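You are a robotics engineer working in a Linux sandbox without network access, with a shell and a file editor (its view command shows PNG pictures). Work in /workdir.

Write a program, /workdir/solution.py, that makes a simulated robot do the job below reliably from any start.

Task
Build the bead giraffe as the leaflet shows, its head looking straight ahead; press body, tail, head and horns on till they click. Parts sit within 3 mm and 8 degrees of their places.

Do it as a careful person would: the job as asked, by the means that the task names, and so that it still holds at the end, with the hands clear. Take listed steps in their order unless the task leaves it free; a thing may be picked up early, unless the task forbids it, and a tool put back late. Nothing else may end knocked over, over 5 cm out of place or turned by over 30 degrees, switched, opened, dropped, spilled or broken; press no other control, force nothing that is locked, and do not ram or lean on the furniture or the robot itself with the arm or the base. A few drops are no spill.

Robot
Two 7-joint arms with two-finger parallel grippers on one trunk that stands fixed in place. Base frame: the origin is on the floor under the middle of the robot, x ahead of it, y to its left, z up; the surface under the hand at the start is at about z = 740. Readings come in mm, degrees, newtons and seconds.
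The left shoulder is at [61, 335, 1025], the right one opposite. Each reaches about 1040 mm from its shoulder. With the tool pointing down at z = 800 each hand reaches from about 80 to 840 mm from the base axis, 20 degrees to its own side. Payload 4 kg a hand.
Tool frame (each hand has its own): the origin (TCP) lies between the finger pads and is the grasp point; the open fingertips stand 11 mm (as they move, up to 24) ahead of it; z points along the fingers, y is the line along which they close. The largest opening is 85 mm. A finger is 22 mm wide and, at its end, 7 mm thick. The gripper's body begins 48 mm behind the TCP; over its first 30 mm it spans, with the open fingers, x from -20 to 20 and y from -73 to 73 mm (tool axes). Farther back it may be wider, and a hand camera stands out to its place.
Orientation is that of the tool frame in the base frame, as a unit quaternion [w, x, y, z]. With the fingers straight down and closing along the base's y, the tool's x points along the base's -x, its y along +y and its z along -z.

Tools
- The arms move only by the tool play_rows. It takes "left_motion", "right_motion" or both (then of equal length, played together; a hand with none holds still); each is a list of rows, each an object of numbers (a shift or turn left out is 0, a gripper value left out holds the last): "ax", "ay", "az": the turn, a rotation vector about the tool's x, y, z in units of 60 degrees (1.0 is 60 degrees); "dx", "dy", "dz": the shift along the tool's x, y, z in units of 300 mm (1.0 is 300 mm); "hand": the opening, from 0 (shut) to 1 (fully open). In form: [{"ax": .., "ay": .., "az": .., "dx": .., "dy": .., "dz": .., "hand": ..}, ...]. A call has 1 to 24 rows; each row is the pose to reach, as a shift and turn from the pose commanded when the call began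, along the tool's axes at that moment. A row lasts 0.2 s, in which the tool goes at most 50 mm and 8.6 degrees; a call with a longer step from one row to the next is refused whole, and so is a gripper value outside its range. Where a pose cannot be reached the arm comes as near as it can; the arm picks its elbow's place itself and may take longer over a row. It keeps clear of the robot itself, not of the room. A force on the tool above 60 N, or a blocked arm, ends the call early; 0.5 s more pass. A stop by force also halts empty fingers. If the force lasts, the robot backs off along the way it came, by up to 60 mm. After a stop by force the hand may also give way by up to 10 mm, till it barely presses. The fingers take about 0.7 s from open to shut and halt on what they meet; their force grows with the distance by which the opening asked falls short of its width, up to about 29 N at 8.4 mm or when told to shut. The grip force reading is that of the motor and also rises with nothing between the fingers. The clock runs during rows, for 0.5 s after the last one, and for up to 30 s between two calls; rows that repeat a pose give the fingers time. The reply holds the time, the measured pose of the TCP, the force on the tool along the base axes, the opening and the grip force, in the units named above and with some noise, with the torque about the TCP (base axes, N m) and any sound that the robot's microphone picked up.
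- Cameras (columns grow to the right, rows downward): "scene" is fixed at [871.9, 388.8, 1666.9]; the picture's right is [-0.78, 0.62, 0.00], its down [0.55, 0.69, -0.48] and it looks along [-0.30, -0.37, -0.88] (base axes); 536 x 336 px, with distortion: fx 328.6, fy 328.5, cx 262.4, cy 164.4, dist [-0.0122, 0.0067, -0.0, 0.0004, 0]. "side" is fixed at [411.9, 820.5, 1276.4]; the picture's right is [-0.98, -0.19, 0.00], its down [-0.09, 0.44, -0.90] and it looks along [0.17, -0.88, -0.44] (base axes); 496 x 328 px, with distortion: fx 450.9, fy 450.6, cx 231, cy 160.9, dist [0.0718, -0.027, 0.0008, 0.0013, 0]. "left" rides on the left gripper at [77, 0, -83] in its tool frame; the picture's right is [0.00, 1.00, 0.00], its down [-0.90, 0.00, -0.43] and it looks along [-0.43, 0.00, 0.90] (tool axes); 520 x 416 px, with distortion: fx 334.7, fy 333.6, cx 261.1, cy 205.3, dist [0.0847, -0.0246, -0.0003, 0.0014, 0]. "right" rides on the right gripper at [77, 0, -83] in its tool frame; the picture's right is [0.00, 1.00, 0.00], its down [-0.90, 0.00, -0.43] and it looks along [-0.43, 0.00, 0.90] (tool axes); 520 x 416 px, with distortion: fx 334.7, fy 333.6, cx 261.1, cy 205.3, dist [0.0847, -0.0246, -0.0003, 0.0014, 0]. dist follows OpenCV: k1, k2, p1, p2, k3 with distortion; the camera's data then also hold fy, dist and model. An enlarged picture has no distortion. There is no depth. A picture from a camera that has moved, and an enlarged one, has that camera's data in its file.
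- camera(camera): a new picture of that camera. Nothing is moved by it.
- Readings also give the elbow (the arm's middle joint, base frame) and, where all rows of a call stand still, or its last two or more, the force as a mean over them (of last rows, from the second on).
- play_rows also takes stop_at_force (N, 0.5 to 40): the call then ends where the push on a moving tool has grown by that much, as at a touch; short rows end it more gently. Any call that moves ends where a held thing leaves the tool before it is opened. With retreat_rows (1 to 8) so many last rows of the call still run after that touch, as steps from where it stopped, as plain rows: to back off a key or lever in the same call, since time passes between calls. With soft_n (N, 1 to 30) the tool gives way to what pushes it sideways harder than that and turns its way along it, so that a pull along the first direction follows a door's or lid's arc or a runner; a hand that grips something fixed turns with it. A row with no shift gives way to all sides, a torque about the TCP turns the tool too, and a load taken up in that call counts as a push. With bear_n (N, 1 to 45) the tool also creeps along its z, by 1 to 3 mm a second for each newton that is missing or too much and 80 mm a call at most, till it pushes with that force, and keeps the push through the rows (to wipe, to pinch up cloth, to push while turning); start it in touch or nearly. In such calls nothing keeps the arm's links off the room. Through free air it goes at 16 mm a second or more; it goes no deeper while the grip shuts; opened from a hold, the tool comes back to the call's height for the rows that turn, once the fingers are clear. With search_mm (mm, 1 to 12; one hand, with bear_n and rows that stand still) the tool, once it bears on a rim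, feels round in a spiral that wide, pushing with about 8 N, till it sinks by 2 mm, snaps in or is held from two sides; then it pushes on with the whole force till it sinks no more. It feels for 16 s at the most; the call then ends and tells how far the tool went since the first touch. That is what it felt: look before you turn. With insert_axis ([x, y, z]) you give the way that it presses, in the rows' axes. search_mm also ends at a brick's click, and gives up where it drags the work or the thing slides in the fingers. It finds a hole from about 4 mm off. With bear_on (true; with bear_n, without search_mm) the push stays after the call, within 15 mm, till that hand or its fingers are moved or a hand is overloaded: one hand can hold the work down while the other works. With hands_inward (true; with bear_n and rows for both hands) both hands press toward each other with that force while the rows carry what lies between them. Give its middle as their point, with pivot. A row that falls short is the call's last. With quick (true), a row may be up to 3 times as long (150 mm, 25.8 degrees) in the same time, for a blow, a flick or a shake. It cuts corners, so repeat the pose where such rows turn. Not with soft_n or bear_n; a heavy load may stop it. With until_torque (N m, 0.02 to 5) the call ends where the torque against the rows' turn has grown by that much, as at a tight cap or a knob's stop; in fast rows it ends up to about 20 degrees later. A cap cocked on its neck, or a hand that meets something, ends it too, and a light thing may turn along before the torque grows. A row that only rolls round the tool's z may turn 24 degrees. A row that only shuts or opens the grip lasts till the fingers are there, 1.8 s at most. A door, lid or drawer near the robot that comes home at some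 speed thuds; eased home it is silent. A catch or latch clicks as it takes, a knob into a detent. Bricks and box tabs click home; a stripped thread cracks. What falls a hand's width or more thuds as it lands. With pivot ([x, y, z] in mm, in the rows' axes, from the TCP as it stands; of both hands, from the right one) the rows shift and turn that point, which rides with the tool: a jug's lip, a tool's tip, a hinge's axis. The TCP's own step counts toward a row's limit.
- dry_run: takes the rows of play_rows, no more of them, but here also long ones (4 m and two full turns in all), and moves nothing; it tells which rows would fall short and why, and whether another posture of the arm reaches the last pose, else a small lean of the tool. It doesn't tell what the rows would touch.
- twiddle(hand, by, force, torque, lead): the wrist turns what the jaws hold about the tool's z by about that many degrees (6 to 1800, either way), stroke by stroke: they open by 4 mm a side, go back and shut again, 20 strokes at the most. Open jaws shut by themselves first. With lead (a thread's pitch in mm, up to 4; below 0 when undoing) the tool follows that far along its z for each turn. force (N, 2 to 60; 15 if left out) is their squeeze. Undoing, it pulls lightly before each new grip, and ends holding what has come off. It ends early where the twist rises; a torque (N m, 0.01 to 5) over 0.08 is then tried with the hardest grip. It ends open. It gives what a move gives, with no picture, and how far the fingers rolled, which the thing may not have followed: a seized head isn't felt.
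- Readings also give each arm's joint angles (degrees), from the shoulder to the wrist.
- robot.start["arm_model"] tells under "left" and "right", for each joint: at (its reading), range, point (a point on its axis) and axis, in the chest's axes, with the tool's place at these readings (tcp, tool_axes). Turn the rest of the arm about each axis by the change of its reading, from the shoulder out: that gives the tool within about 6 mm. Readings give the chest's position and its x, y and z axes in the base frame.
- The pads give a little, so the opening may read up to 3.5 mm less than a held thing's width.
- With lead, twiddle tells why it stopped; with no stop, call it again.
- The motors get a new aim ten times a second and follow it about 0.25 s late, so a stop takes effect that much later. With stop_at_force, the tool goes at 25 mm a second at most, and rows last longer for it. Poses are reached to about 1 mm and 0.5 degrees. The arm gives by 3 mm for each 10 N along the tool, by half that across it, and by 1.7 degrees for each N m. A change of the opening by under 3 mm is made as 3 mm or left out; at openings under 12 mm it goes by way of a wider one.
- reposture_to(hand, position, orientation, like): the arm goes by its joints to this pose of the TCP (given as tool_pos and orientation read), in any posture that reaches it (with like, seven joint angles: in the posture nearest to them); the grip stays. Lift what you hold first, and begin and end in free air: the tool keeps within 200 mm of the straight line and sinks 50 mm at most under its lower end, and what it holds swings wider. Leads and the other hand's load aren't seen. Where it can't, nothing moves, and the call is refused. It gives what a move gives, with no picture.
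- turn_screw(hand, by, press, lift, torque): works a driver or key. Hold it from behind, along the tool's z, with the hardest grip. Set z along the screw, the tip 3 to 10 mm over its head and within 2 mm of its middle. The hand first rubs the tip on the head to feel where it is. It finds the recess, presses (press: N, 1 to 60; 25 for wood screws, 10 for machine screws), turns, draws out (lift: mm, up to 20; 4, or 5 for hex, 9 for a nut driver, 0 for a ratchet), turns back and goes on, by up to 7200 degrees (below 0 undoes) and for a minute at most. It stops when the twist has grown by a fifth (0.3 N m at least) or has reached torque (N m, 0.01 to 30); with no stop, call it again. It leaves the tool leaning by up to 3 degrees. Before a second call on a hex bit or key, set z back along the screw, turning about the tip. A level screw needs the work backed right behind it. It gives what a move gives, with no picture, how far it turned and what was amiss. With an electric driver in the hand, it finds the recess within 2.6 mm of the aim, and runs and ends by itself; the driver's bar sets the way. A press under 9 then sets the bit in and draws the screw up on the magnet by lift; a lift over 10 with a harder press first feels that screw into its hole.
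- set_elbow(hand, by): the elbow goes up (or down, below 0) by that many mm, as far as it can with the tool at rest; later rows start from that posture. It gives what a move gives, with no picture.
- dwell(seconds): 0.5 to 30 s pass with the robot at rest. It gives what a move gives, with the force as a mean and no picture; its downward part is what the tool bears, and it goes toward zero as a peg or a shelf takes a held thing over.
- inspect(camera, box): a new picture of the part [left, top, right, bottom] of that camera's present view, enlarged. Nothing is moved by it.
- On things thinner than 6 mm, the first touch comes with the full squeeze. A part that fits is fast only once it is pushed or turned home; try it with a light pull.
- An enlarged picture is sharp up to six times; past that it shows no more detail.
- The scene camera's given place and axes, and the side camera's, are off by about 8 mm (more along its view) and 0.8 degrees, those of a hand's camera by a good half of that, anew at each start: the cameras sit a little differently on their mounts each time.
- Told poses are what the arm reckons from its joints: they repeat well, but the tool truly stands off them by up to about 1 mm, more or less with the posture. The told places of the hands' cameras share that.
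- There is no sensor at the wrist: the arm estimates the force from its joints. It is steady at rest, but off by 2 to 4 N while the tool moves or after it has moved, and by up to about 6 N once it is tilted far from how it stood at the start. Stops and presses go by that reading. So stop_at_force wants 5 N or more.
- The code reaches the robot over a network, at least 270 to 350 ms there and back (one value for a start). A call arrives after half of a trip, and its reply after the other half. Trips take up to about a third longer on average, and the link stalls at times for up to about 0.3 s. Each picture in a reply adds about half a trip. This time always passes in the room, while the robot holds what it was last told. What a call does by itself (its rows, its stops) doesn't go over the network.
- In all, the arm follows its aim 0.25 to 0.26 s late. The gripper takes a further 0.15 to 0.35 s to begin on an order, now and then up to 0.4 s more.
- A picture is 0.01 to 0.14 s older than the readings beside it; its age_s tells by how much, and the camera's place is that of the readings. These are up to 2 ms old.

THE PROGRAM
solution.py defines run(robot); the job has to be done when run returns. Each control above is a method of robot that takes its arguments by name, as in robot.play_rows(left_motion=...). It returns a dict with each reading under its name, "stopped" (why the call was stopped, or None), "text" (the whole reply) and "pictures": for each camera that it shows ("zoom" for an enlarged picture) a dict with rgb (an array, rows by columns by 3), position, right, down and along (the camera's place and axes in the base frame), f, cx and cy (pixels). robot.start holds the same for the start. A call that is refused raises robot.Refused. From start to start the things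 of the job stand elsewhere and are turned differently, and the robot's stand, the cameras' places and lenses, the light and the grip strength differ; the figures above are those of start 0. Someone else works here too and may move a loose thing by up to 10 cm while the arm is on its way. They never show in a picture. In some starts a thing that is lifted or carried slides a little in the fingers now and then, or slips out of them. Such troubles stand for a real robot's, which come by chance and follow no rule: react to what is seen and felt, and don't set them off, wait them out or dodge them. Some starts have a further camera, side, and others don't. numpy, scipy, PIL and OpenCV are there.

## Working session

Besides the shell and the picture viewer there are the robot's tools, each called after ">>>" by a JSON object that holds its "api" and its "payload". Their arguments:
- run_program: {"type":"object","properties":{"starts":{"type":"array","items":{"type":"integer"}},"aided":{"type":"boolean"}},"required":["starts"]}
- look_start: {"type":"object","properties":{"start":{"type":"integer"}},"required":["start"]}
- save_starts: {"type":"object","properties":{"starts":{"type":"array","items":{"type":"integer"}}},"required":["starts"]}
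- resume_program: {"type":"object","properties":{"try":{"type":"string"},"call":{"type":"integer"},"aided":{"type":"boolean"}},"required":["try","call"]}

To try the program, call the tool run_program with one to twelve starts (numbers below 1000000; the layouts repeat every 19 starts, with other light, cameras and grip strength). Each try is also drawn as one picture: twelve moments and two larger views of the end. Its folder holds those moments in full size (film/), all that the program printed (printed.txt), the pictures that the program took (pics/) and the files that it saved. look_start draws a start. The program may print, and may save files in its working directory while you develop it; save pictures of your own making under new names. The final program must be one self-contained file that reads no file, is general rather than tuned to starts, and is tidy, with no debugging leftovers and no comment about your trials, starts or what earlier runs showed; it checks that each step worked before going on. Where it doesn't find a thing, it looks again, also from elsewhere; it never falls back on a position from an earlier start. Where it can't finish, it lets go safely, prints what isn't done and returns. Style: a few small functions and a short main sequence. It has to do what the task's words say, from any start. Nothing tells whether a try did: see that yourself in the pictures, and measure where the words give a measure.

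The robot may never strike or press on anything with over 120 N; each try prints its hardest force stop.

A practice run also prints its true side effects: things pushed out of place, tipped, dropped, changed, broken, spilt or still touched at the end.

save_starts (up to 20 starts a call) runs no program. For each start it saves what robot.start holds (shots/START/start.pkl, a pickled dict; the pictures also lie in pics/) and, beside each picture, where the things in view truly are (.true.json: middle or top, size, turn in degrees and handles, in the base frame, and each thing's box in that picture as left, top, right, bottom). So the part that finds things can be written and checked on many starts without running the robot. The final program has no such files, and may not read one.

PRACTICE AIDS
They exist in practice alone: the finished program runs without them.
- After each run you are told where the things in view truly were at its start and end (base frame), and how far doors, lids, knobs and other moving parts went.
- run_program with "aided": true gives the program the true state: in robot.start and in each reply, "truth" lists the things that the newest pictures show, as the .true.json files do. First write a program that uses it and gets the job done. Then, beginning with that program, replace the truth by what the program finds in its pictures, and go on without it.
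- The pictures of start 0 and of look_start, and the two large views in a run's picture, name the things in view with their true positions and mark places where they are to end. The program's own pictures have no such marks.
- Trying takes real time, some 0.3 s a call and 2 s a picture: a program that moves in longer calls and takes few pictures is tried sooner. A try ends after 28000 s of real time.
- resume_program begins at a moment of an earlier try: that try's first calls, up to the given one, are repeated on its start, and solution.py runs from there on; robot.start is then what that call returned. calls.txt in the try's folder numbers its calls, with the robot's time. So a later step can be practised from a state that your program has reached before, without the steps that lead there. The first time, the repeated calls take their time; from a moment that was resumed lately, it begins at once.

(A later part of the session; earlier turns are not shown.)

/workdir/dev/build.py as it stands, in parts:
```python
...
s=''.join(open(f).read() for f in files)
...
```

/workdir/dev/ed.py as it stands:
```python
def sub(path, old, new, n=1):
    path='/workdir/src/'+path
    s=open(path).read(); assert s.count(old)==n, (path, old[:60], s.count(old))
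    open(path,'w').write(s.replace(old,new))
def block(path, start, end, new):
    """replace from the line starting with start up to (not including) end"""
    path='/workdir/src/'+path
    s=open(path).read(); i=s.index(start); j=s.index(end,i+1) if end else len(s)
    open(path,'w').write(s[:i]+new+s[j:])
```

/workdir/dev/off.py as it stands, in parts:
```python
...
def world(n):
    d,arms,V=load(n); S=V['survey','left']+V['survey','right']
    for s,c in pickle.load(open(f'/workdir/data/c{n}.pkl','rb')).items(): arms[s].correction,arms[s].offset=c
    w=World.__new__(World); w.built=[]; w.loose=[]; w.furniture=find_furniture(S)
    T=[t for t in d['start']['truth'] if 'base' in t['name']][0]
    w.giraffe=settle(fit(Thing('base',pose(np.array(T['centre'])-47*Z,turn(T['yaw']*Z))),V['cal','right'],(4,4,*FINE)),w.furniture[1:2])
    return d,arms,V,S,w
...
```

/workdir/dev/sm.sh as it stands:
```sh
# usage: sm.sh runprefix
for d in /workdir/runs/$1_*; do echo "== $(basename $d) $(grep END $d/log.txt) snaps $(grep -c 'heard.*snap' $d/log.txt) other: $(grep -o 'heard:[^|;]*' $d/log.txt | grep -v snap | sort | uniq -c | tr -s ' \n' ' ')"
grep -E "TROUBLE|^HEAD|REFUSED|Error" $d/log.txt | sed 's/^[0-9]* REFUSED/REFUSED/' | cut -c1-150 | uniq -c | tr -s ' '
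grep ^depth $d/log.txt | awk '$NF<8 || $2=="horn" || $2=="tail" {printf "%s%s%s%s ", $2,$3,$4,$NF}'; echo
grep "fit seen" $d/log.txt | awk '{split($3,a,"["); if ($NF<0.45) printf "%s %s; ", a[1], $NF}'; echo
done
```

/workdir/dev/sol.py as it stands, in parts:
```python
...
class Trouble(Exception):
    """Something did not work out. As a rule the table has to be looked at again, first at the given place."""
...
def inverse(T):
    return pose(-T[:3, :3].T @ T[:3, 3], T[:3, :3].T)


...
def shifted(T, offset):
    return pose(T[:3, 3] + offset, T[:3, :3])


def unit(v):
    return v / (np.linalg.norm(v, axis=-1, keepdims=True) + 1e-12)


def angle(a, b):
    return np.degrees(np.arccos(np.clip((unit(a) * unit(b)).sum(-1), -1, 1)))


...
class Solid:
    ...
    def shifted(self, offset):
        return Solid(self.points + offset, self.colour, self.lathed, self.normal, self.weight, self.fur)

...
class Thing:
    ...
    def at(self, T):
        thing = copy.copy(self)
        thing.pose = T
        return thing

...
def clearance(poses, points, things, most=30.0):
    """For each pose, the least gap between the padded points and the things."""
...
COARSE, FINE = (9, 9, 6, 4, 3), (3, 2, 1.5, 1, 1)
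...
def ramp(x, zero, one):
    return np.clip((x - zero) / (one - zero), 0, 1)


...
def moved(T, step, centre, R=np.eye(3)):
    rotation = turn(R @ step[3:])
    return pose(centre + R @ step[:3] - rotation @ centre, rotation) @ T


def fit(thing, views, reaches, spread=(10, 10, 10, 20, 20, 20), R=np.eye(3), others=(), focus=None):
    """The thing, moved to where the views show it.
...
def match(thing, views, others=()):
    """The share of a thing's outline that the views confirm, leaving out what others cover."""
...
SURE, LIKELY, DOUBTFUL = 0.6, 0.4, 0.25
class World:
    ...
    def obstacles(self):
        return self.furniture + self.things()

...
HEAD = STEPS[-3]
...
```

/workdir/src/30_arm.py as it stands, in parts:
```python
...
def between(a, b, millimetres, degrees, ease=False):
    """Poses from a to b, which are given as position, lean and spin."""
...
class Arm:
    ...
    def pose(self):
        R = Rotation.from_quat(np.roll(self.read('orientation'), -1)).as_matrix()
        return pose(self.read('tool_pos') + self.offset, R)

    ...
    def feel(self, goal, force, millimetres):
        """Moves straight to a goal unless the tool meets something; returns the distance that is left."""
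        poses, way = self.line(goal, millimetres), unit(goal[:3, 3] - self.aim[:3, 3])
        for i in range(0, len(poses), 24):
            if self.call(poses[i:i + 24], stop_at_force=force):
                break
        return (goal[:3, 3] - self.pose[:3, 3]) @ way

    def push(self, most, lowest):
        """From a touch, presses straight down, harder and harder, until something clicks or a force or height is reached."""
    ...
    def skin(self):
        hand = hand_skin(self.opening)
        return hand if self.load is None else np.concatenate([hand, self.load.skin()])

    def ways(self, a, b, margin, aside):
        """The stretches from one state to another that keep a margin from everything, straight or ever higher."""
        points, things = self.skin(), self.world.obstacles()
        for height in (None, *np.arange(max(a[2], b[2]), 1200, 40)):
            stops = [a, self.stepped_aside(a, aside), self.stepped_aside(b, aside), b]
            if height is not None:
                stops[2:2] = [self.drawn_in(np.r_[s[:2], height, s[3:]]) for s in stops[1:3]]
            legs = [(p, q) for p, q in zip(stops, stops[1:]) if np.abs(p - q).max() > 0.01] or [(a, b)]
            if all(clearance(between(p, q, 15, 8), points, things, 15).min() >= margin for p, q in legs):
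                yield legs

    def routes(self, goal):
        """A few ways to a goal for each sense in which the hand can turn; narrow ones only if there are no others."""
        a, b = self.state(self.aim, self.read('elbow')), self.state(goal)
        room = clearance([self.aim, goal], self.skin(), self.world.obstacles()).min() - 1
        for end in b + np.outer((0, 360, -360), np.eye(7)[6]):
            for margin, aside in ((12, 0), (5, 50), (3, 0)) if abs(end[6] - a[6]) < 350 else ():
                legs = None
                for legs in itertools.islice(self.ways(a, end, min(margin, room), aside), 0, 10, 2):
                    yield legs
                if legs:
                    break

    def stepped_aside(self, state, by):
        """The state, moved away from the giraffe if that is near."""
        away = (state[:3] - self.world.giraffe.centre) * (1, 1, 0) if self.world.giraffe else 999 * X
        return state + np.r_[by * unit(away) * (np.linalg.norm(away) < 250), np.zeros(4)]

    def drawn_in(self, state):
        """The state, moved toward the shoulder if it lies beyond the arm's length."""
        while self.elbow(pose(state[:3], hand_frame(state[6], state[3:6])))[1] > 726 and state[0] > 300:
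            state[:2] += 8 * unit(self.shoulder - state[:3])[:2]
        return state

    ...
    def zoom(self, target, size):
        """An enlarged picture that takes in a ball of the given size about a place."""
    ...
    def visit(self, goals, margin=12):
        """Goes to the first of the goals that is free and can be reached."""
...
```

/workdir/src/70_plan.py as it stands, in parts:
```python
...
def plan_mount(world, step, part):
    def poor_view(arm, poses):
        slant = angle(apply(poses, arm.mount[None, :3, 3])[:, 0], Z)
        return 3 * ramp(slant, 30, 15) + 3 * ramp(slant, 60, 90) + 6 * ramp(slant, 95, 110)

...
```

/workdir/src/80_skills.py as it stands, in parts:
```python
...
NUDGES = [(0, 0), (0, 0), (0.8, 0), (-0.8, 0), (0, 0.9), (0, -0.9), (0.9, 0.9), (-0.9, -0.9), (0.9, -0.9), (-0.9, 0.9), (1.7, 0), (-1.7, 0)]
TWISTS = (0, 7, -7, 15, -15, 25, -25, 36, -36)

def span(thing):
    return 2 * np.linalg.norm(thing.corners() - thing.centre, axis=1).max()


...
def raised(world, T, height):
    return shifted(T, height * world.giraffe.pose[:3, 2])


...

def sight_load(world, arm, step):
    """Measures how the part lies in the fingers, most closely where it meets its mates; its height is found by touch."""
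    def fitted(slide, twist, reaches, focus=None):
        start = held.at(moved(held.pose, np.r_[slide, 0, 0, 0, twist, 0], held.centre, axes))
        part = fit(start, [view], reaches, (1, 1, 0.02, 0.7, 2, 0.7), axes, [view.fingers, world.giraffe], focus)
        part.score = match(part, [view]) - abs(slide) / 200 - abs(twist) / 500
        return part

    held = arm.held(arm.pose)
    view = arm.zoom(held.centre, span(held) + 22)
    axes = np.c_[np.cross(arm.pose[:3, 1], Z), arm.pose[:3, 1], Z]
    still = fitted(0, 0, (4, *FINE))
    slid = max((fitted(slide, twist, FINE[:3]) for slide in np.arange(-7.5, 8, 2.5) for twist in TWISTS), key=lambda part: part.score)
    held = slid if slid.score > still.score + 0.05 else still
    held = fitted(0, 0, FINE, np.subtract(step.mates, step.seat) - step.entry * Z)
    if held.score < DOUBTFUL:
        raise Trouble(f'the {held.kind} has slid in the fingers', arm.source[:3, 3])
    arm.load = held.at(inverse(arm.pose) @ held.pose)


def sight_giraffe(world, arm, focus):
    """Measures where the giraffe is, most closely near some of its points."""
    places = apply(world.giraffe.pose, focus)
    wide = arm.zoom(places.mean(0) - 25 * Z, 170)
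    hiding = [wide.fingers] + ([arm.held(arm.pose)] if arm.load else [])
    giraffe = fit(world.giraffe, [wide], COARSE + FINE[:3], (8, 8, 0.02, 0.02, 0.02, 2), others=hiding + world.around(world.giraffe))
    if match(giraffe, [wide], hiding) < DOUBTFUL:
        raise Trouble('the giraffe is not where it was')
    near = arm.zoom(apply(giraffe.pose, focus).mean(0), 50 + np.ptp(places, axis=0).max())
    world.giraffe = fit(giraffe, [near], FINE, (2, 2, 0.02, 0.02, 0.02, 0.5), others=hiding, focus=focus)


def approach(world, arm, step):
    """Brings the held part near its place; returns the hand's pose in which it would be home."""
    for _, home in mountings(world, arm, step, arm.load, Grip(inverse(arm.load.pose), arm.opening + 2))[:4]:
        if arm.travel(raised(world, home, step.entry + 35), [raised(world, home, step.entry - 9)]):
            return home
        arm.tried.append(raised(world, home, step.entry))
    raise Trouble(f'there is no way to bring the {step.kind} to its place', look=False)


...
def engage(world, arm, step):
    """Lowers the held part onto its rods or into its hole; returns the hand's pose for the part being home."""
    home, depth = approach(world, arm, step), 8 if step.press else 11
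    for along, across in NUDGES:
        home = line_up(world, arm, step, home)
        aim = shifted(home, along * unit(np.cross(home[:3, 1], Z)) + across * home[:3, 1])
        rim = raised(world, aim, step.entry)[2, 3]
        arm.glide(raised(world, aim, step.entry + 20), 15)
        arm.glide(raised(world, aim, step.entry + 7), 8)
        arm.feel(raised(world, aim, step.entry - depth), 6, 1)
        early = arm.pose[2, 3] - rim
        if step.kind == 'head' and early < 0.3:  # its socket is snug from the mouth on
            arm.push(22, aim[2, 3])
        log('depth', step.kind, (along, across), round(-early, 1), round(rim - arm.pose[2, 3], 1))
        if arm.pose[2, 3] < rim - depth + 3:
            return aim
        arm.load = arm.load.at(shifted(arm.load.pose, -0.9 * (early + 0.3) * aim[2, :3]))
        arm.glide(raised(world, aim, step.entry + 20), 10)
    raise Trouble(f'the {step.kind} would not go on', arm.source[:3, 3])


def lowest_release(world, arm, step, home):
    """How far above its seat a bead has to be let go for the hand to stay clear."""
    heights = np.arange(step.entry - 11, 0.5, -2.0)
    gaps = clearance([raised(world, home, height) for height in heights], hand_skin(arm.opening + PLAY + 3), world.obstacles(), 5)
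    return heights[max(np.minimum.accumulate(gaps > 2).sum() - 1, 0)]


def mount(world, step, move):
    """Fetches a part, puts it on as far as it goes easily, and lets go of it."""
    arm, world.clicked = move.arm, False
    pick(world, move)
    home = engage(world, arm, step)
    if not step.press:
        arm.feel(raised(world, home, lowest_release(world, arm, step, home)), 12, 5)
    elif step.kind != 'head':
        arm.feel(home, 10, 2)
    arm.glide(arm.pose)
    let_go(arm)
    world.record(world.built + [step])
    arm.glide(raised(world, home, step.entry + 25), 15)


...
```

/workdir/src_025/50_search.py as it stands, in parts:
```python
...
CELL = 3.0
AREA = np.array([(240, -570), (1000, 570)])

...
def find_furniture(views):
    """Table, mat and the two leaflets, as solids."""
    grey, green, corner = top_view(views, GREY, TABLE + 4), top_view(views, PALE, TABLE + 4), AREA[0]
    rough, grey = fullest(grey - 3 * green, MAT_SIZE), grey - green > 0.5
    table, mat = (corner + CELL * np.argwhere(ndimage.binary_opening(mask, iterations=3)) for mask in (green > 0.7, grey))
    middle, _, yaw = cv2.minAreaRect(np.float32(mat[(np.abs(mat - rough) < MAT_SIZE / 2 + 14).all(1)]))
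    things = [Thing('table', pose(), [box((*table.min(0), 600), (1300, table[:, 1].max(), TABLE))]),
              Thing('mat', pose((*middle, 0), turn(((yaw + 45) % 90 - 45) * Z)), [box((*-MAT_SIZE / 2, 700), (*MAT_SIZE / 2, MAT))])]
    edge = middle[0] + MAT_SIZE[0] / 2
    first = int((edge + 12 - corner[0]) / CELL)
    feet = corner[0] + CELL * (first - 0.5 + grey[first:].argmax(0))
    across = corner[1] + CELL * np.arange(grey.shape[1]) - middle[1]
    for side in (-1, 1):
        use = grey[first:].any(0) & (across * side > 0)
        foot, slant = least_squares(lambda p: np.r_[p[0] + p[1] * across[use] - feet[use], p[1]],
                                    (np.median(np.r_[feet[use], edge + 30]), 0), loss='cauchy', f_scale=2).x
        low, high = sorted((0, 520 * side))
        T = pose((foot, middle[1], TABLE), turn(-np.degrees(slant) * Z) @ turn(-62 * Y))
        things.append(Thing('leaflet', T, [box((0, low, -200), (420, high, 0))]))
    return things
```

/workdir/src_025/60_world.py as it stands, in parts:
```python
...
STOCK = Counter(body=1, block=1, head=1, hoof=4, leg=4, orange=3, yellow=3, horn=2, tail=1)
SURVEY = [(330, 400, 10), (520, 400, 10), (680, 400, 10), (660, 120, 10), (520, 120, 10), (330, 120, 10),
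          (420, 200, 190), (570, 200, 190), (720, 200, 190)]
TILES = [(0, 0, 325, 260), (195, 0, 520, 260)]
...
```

View /workdir/v/a.png

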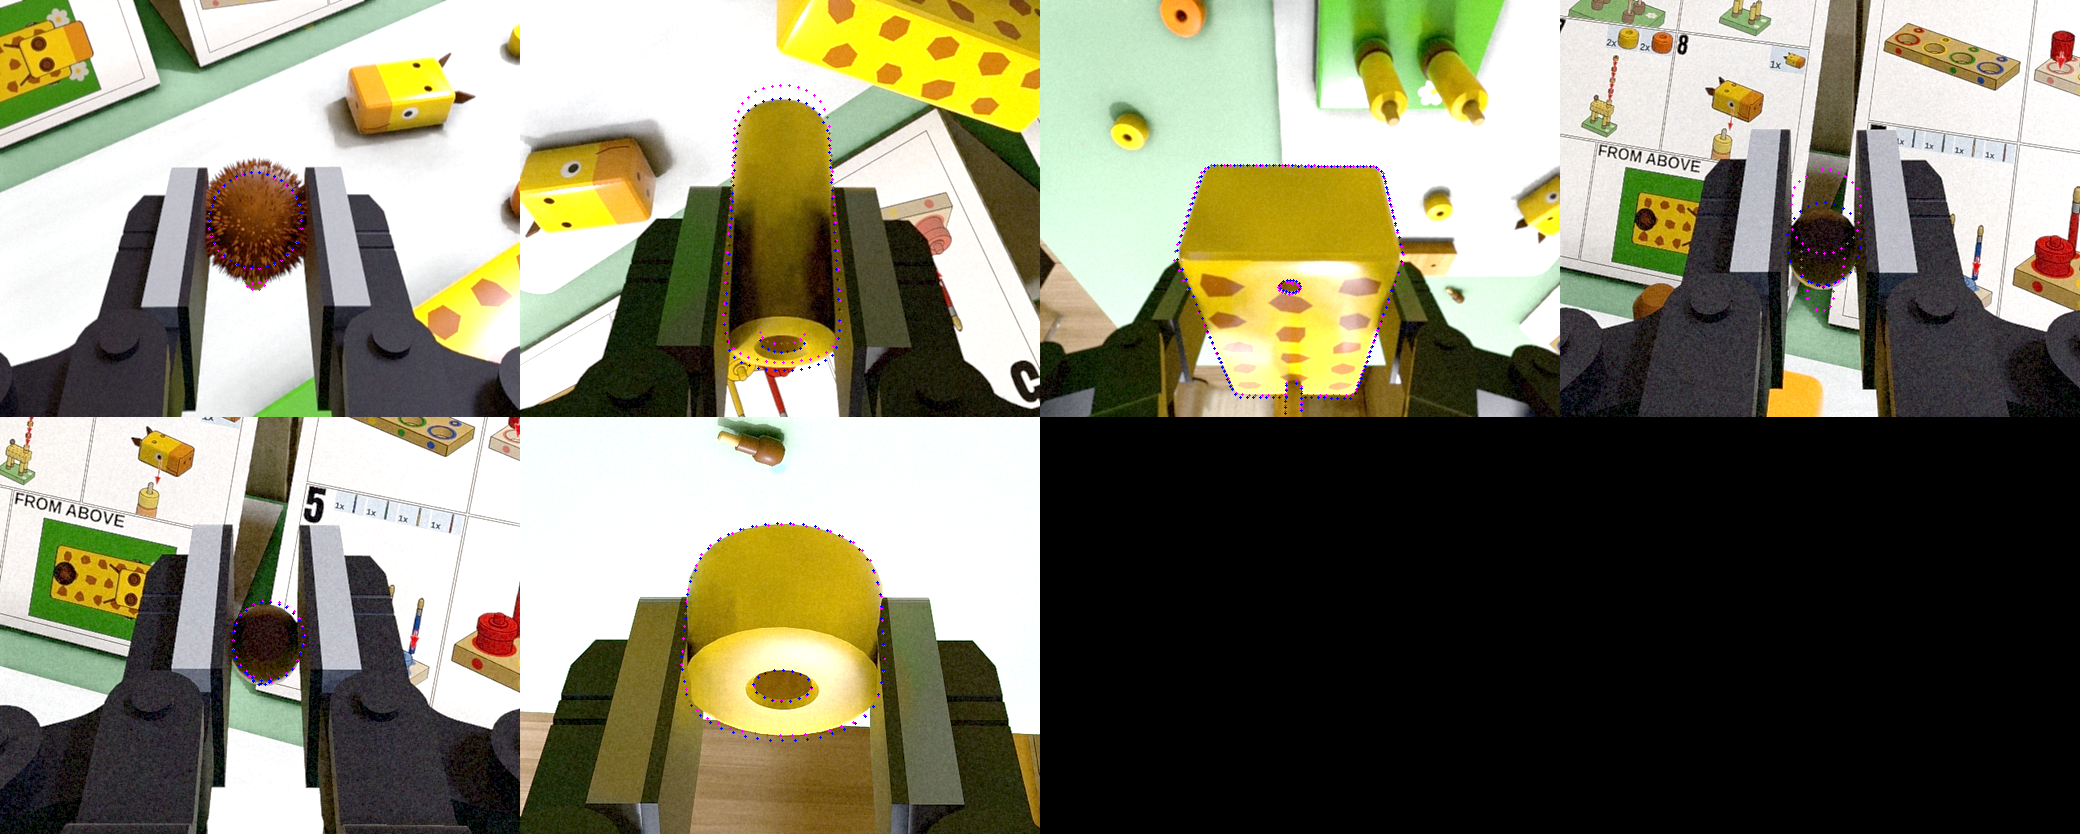

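```bash
cd /workdir/dev && python3 - <<'EOF'
from ed import *
P='80_skills.py'
block(P,'def sight_load(','def sight_giraffe(','''def sight_load(world, arm, step):
    """Measures how the part lies in the fingers, most closely where it meets its mates; its height is found by touch."""
    def fitted(part, reaches, slide=0, twist=0, focus=None):
        part = part.at(moved(part.pose, np.r_[slide, 0, 0, 0, twist, 0], part.centre, axes))
        part = fit(part, [view], reaches, (1, 1, 0.02, 0.7, 2, 0.7), axes, [view.fingers, world.giraffe], focus)
        part.score = match(part, [view]) - abs(slide) / 200 - abs(twist) / 500
        return part

    held = arm.held(arm.pose)
    view = arm.zoom(held.centre, span(held) + 22)
    axes = np.c_[np.cross(arm.pose[:3, 1], Z), arm.pose[:3, 1], Z]
    still = fitted(held, (4, *FINE))
    slid = max((fitted(held, FINE[:3], slide, twist) for slide in SLIDES for twist in TWISTS), key=lambda part: part.score)
    seen = fitted(slid if slid.score > still.score + 0.1 else still, FINE, focus=np.subtract(step.mates, step.seat) - step.entry * Z)
    if seen.score > DOUBTFUL:
        arm.load = seen.at(inverse(arm.pose) @ seen.pose)
    if seen.score <= DOUBTFUL or angle(seen.pose[:3, 2], held.pose[:3, 2]) > 13:
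        raise Trouble(f'the {held.kind} has slid in the fingers', arm.source[:3, 3])


''')
sub(P,"TWISTS = (0, 7, -7, 15, -15, 25, -25, 36, -36)","SLIDES, TWISTS = (0, 2.5, -2.5, 5, -5, 7.5, -7.5), (0, 7, -7, 15, -15, 25, -25, 36, -36)")
sub(P,"""        if step.kind == 'head' and early < 0.3:  # its socket is snug from the mouth on
            arm.push(22, aim[2, 3])
        log('depth', step.kind, (along, across), round(-early, 1), round(rim - arm.pose[2, 3], 1))
        if arm.pose[2, 3] < rim - depth + 3:
            return aim
""","""        if step is HEAD and early < 1:  # its socket is snug from the mouth on
            arm.push(8, rim - 5)
        log('depth', step.kind, (along, across), round(-early, 1), round(rim - arm.pose[2, 3], 1))
        if rim - arm.pose[2, 3] > (2.5 if step is HEAD else depth - 3):
            return aim
""")
sub(P,"""    if not step.press:
        arm.feel(raised(world, home, lowest_release(world, arm, step, home)), 12, 5)
    elif step.kind != 'head':
        arm.feel(home, 10, 2)
""","""    if step is HEAD:
        arm.push(25, home[2, 3] - 1)
    elif step.press:
        arm.feel(home, 10, 2)
    else:
        arm.feel(raised(world, home, lowest_release(world, arm, step, home)), 12, 5)
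""")
EOF
sed -n '/def push/,/def grip/p' ../src/30_arm.py
```

```text
    def push(self, most, lowest):
        """From a touch, presses straight down, harder and harder, until something clicks or a force or height is reached."""
        idle, start, goal = self.read('contact_force'), self.pose, self.aim
        for _ in range(16):
            force, drift = self.read('contact_force') - idle, self.pose[:3, 3] - start[:3, 3]
            if self.world.clicked or force[2] > most or self.pose[2, 3] < lowest:
                break
            goal = shifted(goal, (0.15 * force - 0.8 * drift) * (1, 1, 0) - 3.2 * Z)
            if self.call([goal] * 3):
                break
            self.aim = goal

    def grip(self, opening):
```

```bash
cd /workdir/dev && python3 - <<'EOF'
from ed import *
sub('80_skills.py',"arm.push(25, home[2, 3] - 1)","arm.push(20, home[2, 3] - 1)")
sub('70_plan.py',"return 3 * ramp(slant, 30, 15) + 3 * ramp(slant, 60, 90) + 6 * ramp(slant, 95, 110)",
"return 3 * ramp(slant - 13 * (part.kind == 'tail'), 30, 15) + 3 * ramp(slant, 60, 90) + 6 * ramp(slant, 95, 110)")
sub('50_search.py',"AREA = np.array([(240, -570), (1000, 570)])","AREA = np.array([(230, -720), (1000, 720)])")
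sub('50_search.py',"use = grey[first:].any(0) & (across * side > 0)","use = grey[first:].any(0) & (np.abs(across * side - 230) < 230)")
sub('60_world.py',"""SURVEY = [(330, 400, 10), (520, 400, 10), (680, 400, 10), (660, 120, 10), (520, 120, 10), (330, 120, 10),
          (420, 200, 190), (570, 200, 190), (720, 200, 190)]""","""SURVEY = [(330, 460, 10), (520, 460, 10), (680, 440, 10), (660, 130, 10), (520, 130, 10), (330, 130, 10),
          (420, 180, 190), (570, 180, 190), (720, 180, 190), (720, 500, 190), (570, 520, 190), (420, 520, 190)]""")
sub('30_arm.py',"""        for height in (None, *np.arange(max(a[2], b[2]), 1200, 40)):
            stops = [a, self.stepped_aside(a, aside), self.stepped_aside(b, aside), b]
            if height is not None:
                stops[2:2] = [self.drawn_in(np.r_[s[:2], height, s[3:]]) for s in stops[1:3]]
""","""        low, high = sorted((a[2], b[2]))
        for height in (*np.arange(low, high - 20, 45), *np.arange(high, 1200, 40)):
            stops = [a, self.stepped_aside(a, aside), self.stepped_aside(b, aside), b]
            stops[2:2] = [self.drawn_in(np.r_[s[:2], height, s[3:]]) if height > s[2] else s for s in stops[1:3]]
""")
sub('30_arm.py',"""\"\"\"The stretches from one state to another that keep a margin from everything, straight or ever higher.\"\"\"""","""\"\"\"Ways from one state to another that keep a margin from everything: straight, or after rising ever higher.\"\"\"""")
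sub('30_arm.py',"itertools.islice(self.ways(a, end, min(margin, room), aside), 0, 10, 2)","itertools.islice(self.ways(a, end, min(margin, room), aside), 0, 12, 2)")
EOF
cd .. && bash dev/mk.sh; grep -c . runs/028_start21/log.txt
```

```text
1886 lines
1298
```

```bash
cd /workdir/dev && python3 - <<'EOF'
from ed import *
block('30_arm.py','    def ways(','    def routes(','''    def ways(self, a, b, margin, aside):
        """Ways up, across and down from one state to another that keep a margin from everything, the lowest first."""
        points, things, low = self.skin(), self.world.obstacles(), max(a[2], b[2])
        for height in (low, *np.arange(low + 40, 1200, 40)):
            stops = [a, self.stepped_aside(a, aside), self.stepped_aside(b, aside), b]
            stops[2:2] = [self.drawn_in(np.r_[s[:2], height, s[3:]]) for s in stops[1:3]]
            legs = [(p, q) for p, q in zip(stops, stops[1:]) if np.abs(p - q).max() > 0.01] or [(a, b)]
            if all(clearance(between(p, q, 15, 8), points, things, 15).min() >= margin for p, q in legs):
                yield legs

''')
sub('30_arm.py',"min(margin, room), aside), 0, 12, 2)","min(margin, room), aside), 0, 10, 2)")
sub('80_skills.py','''    """Brings the held part near its place; returns the hand's pose in which it would be home."""
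''','''    """Carries the held part low toward the giraffe and up to its place; returns the hand's pose in which it would be home."""
    way = (world.giraffe.centre - arm.aim[:3, 3]) * (1, 1, 0)
    if np.linalg.norm(way) > 240:
        arm.visit([shifted(arm.aim, way - 190 * unit(way) + up * Z) for up in (0, 30, 60)])
''')
EOF
cd .. && bash dev/mk.sh
```

```text
1888 lines
```

>>> {"api": "run_program", "payload": {"starts": [31,32,33,34,35,36]}}

```text
start 31: the program ran to its end; ended at 1499 s after 839 calls; force stops 1, the hardest at 69 N; side effects: gi tail is still touched; picture: runs/029_start31/film.png
truly, at the start (base frame, mm): giraffe base middle [484.0, -86.0, 791.0], turned -156.0 degrees; hoof bead middle [612.0, 39.0, 754.0], turned -133.0 degrees; leg bead middle [709.0, 78.0, 768.0], turned -146.0 degrees; hoof bead middle [531.0, 81.0, 754.0], turned 63.0 degrees; leg bead middle [741.0, -9.0, 768.0], turned 138.0 degrees; hoof bead middle [462.0, -188.0, 748.0], turned -77.0 degrees; leg bead middle [639.0, -75.0, 768.0], turned -139.0 degrees; hoof bead middle [352.0, 61.0, 748.0], turned -146.0 degrees; leg bead middle [754.0, 29.0, 768.0], turned -145.0 degrees; neck bead middle [496.0, 28.0, 748.0], turned 2.0 degrees; neck bead middle [521.0, -197.0, 754.0], turned -81.0 degrees; neck bead middle [617.0, -35.0, 754.0], turned -15.0 degrees; neck bead middle [445.0, 63.0, 748.0], turned -102.0 degrees; neck bead middle [656.0, 53.0, 754.0], turned 106.0 degrees; neck bead middle [784.0, -79.0, 754.0], turned -154.0 degrees; giraffe body middle [778.0, -285.0, 773.0], turned 70.0 degrees
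truly, at the end (base frame, mm): giraffe base middle [399.0, -48.0, 787.0], turned -161.0 degrees; hoof bead middle [426.0, -24.0, 768.0], turned 93.0 degrees; leg bead middle [362.0, -40.0, 798.0], turned 71.0 degrees; hoof bead middle [435.0, -51.0, 768.0], turned -32.0 degrees; leg bead middle [435.0, -50.0, 798.0], turned -19.0 degrees; hoof bead middle [362.0, -40.0, 768.0], turned -27.0 degrees; leg bead middle [375.0, -76.0, 798.0], turned 131.0 degrees; hoof bead middle [374.0, -76.0, 768.0], turned -164.0 degrees; leg bead middle [426.0, -24.0, 798.0], turned 130.0 degrees; neck bead middle [496.0, 28.0, 748.0], turned 2.0 degrees; neck bead middle [521.0, -197.0, 754.0], turned -81.0 degrees; neck bead middle [617.0, -35.0, 754.0], turned -15.0 degrees; neck bead middle [445.0, 63.0, 748.0], turned -102.0 degrees; neck bead middle [656.0, 53.0, 754.0], turned 106.0 degrees; neck bead middle [784.0, -79.0, 754.0], turned -154.0 degrees; giraffe body middle [399.0, -48.0, 894.0], turned -161.0 degrees
Not done: the right arm found no way back; Not done: not put on: tail, orange, yellow, orange, yellow, orange, yellow, head, horn, horn; Not done: the right arm found no way back

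start 32: the program ran to its end; ended at 1707 s after 854 calls; force stops 0; side effects: none; picture: runs/029_start32/film.png
truly, at the start (base frame, mm): giraffe base middle [550.0, 87.0, 793.0], turned 50.0 degrees; hoof bead middle [524.0, 305.0, 754.0], turned -84.0 degrees; leg bead middle [753.0, 149.0, 768.0], turned -4.0 degrees; hoof bead middle [356.0, 81.0, 748.0], turned -62.0 degrees; leg bead middle [703.0, 230.0, 768.0], turned -30.0 degrees; hoof bead middle [563.0, 203.0, 754.0], turned -163.0 degrees; leg bead middle [596.0, 258.0, 768.0], turned -35.0 degrees; hoof bead middle [445.0, 267.0, 750.0], turned 89.0 degrees; leg bead middle [696.0, 306.0, 768.0], turned -12.0 degrees; neck bead middle [543.0, 247.0, 754.0], turned 14.0 degrees; neck bead middle [412.0, 50.0, 748.0], turned -117.0 degrees; neck bead middle [561.0, -56.0, 754.0], turned -177.0 degrees; neck bead middle [405.0, 148.0, 748.0], turned -74.0 degrees; neck bead middle [739.0, -27.0, 754.0], turned -100.0 degrees; neck bead middle [753.0, 33.0, 754.0], turned -161.0 degrees; giraffe body middle [685.0, 125.0, 819.0], turned -84.0 degrees
truly, at the end (base frame, mm): giraffe base middle [550.0, 86.0, 793.0], turned 50.0 degrees; hoof bead middle [518.0, 70.0, 774.0], turned 125.0 degrees; leg bead middle [518.0, 70.0, 804.0], turned -48.0 degrees; hoof bead middle [586.0, 98.0, 774.0], turned 85.0 degrees; leg bead middle [586.0, 98.0, 804.0], turned -15.0 degrees; hoof bead middle [557.0, 123.0, 774.0], turned 53.0 degrees; leg bead middle [557.0, 123.0, 804.0], turned 88.0 degrees; hoof bead middle [540.0, 52.0, 774.0], turned 38.0 degrees; leg bead middle [540.0, 52.0, 804.0], turned -144.0 degrees; neck bead middle [572.0, 111.0, 904.0], turned 130.0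 degrees; neck bead middle [572.0, 111.0, 888.0], turned -4.0 degrees; neck bead middle [572.0, 111.0, 872.0], turned -168.0 degrees; neck bead middle [572.0, 111.0, 920.0], turned 87.0 degrees; neck bead middle [572.0, 111.0, 936.0], turned -88.0 degrees; neck bead middle [572.0, 111.0, 952.0], turned 115.0 degrees; giraffe body middle [550.0, 86.0, 900.0], turned 50.0 degrees
The giraffe is built.

start 33: the program ran to its end; ended at 1600 s after 990 calls; force stops 0; side effects: none; picture: runs/029_start33/film.png
truly, at the start (base frame, mm): giraffe base middle [535.0, -95.0, 793.0], turned -90.0 degrees; hoof bead middle [412.0, 4.0, 748.0], turned -43.0 degrees; leg bead middle [747.0, -132.0, 768.0], turned -122.0 degrees; hoof bead middle [451.0, -118.0, 750.0], turned -70.0 degrees; leg bead middle [651.0, -111.0, 768.0], turned -128.0 degrees; hoof bead middle [589.0, 132.0, 754.0], turned -2.0 degrees; leg bead middle [743.0, 107.0, 768.0], turned -153.0 degrees; hoof bead middle [445.0, 102.0, 748.0], turned 16.0 degrees; leg bead middle [654.0, 130.0, 768.0], turned -78.0 degrees; neck bead middle [346.0, -185.0, 748.0], turned -63.0 degrees; neck bead middle [475.0, -315.0, 754.0], turned -109.0 degrees; neck bead middle [529.0, 52.0, 754.0], turned 102.0 degrees; neck bead middle [395.0, -339.0, 748.0], turned 70.0 degrees; neck bead middle [612.0, 10.0, 754.0], turned 117.0 degrees; neck bead middle [624.0, -187.0, 754.0], turned -165.0 degrees; giraffe body middle [721.0, -23.0, 783.0], turned -90.0 degrees
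truly, at the end (base frame, mm): giraffe base middle [534.0, -95.0, 793.0], turned -90.0 degrees; hoof bead middle [553.0, -128.0, 774.0], turned 46.0 degrees; leg bead middle [747.0, -132.0, 768.0], turned -122.0 degrees; hoof bead middle [509.0, -69.0, 774.0], turned -2.0 degrees; leg bead middle [651.0, -111.0, 768.0], turned -128.0 degrees; hoof bead middle [548.0, -62.0, 774.0], turned -48.0 degrees; leg bead middle [743.0, 107.0, 768.0], turned -153.0 degrees; hoof bead middle [516.0, -128.0, 774.0], turned 12.0 degrees; leg bead middle [654.0, 130.0, 768.0], turned -78.0 degrees; neck bead middle [346.0, -185.0, 748.0], turned -63.0 degrees; neck bead middle [475.0, -315.0, 754.0], turned -109.0 degrees; neck bead middle [529.0, 52.0, 754.0], turned 102.0 degrees; neck bead middle [395.0, -339.0, 748.0], turned 70.0 degrees; neck bead middle [612.0, 10.0, 754.0], turned 117.0 degrees; neck bead middle [624.0, -187.0, 754.0], turned -165.0 degrees; giraffe body middle [721.0, -23.0, 783.0], turned -90.0 degrees
Not done: no hoof is in sight; Not done: not put on: hoof, leg, leg, leg, leg, body, tail, orange, yellow, orange, yellow, orange, yellow, head, horn, horn

start 34: the program ran to its end; ended at 1678 s after 831 calls; force stops 0; side effects: none; picture: runs/029_start34/film.png
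truly, at the start (base frame, mm): giraffe base middle [585.0, 5.0, 793.0], turned -90.0 degrees; hoof bead middle [592.0, 114.0, 754.0], turned -71.0 degrees; leg bead middle [662.0, -27.0, 768.0], turned 48.0 degrees; hoof bead middle [471.0, 172.0, 748.0], turned 168.0 degrees; leg bead middle [639.0, 164.0, 768.0], turned 36.0 degrees; hoof bead middle [404.0, 204.0, 748.0], turned 9.0 degrees; leg bead middle [787.0, -71.0, 768.0], turned 58.0 degrees; hoof bead middle [418.0, 7.0, 748.0], turned -19.0 degrees; leg bead middle [667.0, 118.0, 768.0], turned -38.0 degrees; neck bead middle [435.0, -210.0, 748.0], turned 97.0 degrees; neck bead middle [530.0, -195.0, 754.0], turned 131.0 degrees; neck bead middle [500.0, -8.0, 751.0], turned -64.0 degrees; neck bead middle [445.0, -51.0, 748.0], turned 103.0 degrees; neck bead middle [738.0, -71.0, 754.0], turned -105.0 degrees; neck bead middle [744.0, -180.0, 754.0], turned -11.0 degrees; giraffe body middle [709.0, 38.0, 773.0], turned 25.0 degrees
truly, at the end (base frame, mm): giraffe base middle [584.0, 9.0, 793.0], turned -89.0 degrees; hoof bead middle [603.0, -24.0, 774.0], turned 166.0 degrees; leg bead middle [603.0, -24.0, 804.0], turned 114.0 degrees; hoof bead middle [597.0, 42.0, 774.0], turned -8.0 degrees; leg bead middle [597.0, 42.0, 804.0], turned 116.0 degrees; hoof bead middle [569.0, 42.0, 774.0], turned -52.0 degrees; leg bead middle [569.0, 42.0, 804.0], turned 3.0 degrees; hoof bead middle [565.0, -24.0, 774.0], turned 140.0 degrees; leg bead middle [566.0, -24.0, 804.0], turned -64.0 degrees; neck bead middle [585.0, -24.0, 904.0], turned -14.0 degrees; neck bead middle [584.0, -23.0, 920.0], turned 144.0 degrees; neck bead middle [584.0, -23.0, 936.0], turned -112.0 degrees; neck bead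 middle [585.0, -23.0, 888.0], turned -167.0 degrees; neck bead middle [585.0, -24.0, 872.0], turned 171.0 degrees; neck bead middle [585.0, -24.0, 952.0], turned -112.0 degrees; giraffe body middle [584.0, 9.0, 900.0], turned -89.0 degrees
The giraffe is built.

start 35: the program ran to its end; ended at 1812 s after 922 calls; force stops 0; side effects: none; picture: runs/029_start35/film.png
truly, at the start (base frame, mm): giraffe base middle [530.0, -61.0, 793.0], turned 92.0 degrees; hoof bead middle [390.0, 37.0, 748.0], turned -16.0 degrees; leg bead middle [655.0, 116.0, 768.0], turned -20.0 degrees; hoof bead middle [534.0, 239.0, 754.0], turned 44.0 degrees; leg bead middle [780.0, 191.0, 758.0], turned 142.0 degrees; hoof bead middle [451.0, 129.0, 751.0], turned -125.0 degrees; leg bead middle [626.0, 42.0, 768.0], turned -93.0 degrees; hoof bead middle [521.0, 134.0, 754.0], turned 12.0 degrees; leg bead middle [660.0, 223.0, 768.0], turned 38.0 degrees; neck bead middle [464.0, -233.0, 754.0], turned -33.0 degrees; neck bead middle [368.0, -89.0, 748.0], turned 32.0 degrees; neck bead middle [452.0, -185.0, 751.0], turned -53.0 degrees; neck bead middle [333.0, -170.0, 748.0], turned -132.0 degrees; neck bead middle [669.0, 152.0, 754.0], turned 0.0 degrees; neck bead middle [669.0, -193.0, 754.0], turned 64.0 degrees; giraffe body middle [685.0, 25.0, 819.0], turned -84.0 degrees
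truly, at the end (base frame, mm): giraffe base middle [532.0, -64.0, 793.0], turned 93.0 degrees; hoof bead middle [512.0, -32.0, 774.0], turned -126.0 degrees; leg bead middle [550.0, -31.0, 804.0], turned 50.0 degrees; hoof bead middle [520.0, -98.0, 774.0], turned -94.0 degrees; leg bead middle [548.0, -97.0, 804.0], turned -140.0 degrees; hoof bead middle [548.0, -96.0, 774.0], turned -1.0 degrees; leg bead middle [512.0, -32.0, 804.0], turned 160.0 degrees; hoof bead middle [550.0, -30.0, 774.0], turned -78.0 degrees; leg bead middle [520.0, -98.0, 804.0], turned -121.0 degrees; neck bead middle [531.0, -31.0, 872.0], turned 70.0 degrees; neck bead middle [531.0, -31.0, 888.0], turned -73.0 degrees; neck bead middle [531.0, -31.0, 936.0], turned 91.0 degrees; neck bead middle [531.0, -31.0, 952.0], turned 128.0 degrees; neck bead middle [531.0, -31.0, 904.0], turned 159.0 degrees; neck bead middle [531.0, -31.0, 920.0], turned -92.0 degrees; giraffe body middle [532.0, -64.0, 900.0], turned 92.0 degrees
The giraffe is built.

start 36: the program ran to its end; ended at 1774 s after 884 calls; force stops 0; side effects: none; picture: runs/029_start36/film.png
truly, at the start (base frame, mm): giraffe base middle [585.0, -45.0, 793.0], turned -90.0 degrees; hoof bead middle [412.0, -187.0, 748.0], turned 94.0 degrees; leg bead middle [832.0, 102.0, 759.0], turned 37.0 degrees; hoof bead middle [454.0, -46.0, 748.0], turned -38.0 degrees; leg bead middle [660.0, -12.0, 768.0], turned -168.0 degrees; hoof bead middle [565.0, 174.0, 754.0], turned 132.0 degrees; leg bead middle [688.0, -104.0, 768.0], turned 172.0 degrees; hoof bead middle [500.0, 10.0, 750.0], turned -92.0 degrees; leg bead middle [668.0, 116.0, 768.0], turned 25.0 degrees; neck bead middle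 [494.0, -271.0, 751.0], turned -95.0 degrees; neck bead middle [562.0, 59.0, 754.0], turned -37.0 degrees; neck bead middle [439.0, -133.0, 748.0], turned -139.0 degrees; neck bead middle [497.0, -101.0, 748.0], turned 74.0 degrees; neck bead middle [686.0, -139.0, 754.0], turned 1.0 degrees; neck bead middle [662.0, -238.0, 754.0], turned -90.0 degrees; giraffe body middle [775.0, -107.0, 773.0], turned -10.0 degrees
truly, at the end (base frame, mm): giraffe base middle [583.0, -45.0, 793.0], turned -90.0 degrees; hoof bead middle [597.0, -12.0, 774.0], turned -177.0 degrees; leg bead middle [569.0, -12.0, 804.0], turned -95.0 degrees; hoof bead middle [602.0, -77.0, 774.0], turned -43.0 degrees; leg bead middle [602.0, -78.0, 804.0], turned -52.0 degrees; hoof bead middle [564.0, -78.0, 774.0], turned -72.0 degrees; leg bead middle [564.0, -78.0, 804.0], turned -97.0 degrees; hoof bead middle [569.0, -12.0, 774.0], turned -54.0 degrees; leg bead middle [596.0, -12.0, 804.0], turned 107.0 degrees; neck bead middle [583.0, -78.0, 936.0], turned 37.0 degrees; neck bead middle [583.0, -78.0, 920.0], turned -70.0 degrees; neck bead middle [583.0, -78.0, 904.0], turned 5.0 degrees; neck bead middle [584.0, -78.0, 888.0], turned -14.0 degrees; neck bead middle [583.0, -78.0, 872.0], turned 75.0 degrees; neck bead middle [583.0, -78.0, 952.0], turned -150.0 degrees; giraffe body middle [583.0, -45.0, 900.0], turned -90.0 degrees
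The giraffe is built.
```

```bash
cd /workdir && bash dev/sm.sh 029 2>&1 | tail -60; ls tries 2>/dev/null | tail; ls
```

```text
== 029_start31 END real 1152 cpu 96 MB 287 snaps 1 other: 
 1 TROUBLE the base is not where it was
 1 TROUBLE the body is not where it was
 1 TROUBLE the giraffe is not where it was
 1 TROUBLE the right arm was stopped: stopped in row 1 (right hand): the force on the tool passed its limit at 69 N (the readings are from after the stop
 1 TROUBLE the right arm fell short
 11 TROUBLE the right arm found no way back
body(0,0)7.8 

== 029_start32 END real 1573 cpu 131 MB 287 snaps 5 other: 
 1 TROUBLE the body is not where it was
 1 HEAD 3 0.68 0.47 [-0. 0.5 0.1] -0.3
body(0,0)7.7 tail(0,0)0.9 tail(0,0)7.6 head(0,0)5.2 horn(0,0)-0.7 horn(0,0)7.9 horn(0,0)7.4 
yellow 0.41; 
== 029_start33 END real 1173 cpu 106 MB 284 snaps 0 other:  1 heard: thud 
 1 TROUBLE the hoof slipped
 5 TROUBLE no hoof is in sight


== 029_start34 END real 1603 cpu 102 MB 285 snaps 5 other: 
 1 HEAD 3 0.62 0.54 [-0.1 -0.6 1.2] -0.3
tail(0,0)7.6 head(0,0)6.3 horn(0,0)7.8 horn(0,0)7.4 

== 029_start35 END real 1673 cpu 125 MB 286 snaps 5 other: 
 1 TROUBLE there is no way to the tail
 1 HEAD 3 0.57 0.47 [0.4 1.3 1. ] 0.1
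hoof(0,0)2.4 tail(0,0)1.0 tail(0,0)7.9 orange(0,0)2.1 head(0,0)5.5 horn(0,0)-1.5 horn(0,0)8.0 horn(0,0)7.5 
hoof 0.42; 
== 029_start36 END real 1646 cpu 123 MB 278 snaps 5 other: 
 1 HEAD 3 0.61 0.56 [-0.1 -0. 0.7] -0.0
tail(0,0)-0.3 tail(0,0)7.8 head(0,0)6.3 horn(0,0)-1.5 horn(0,0)7.5 horn(0,0)7.6 

data
dev
pics
runs
shots
solution.py
src
src_025
start0
v
```

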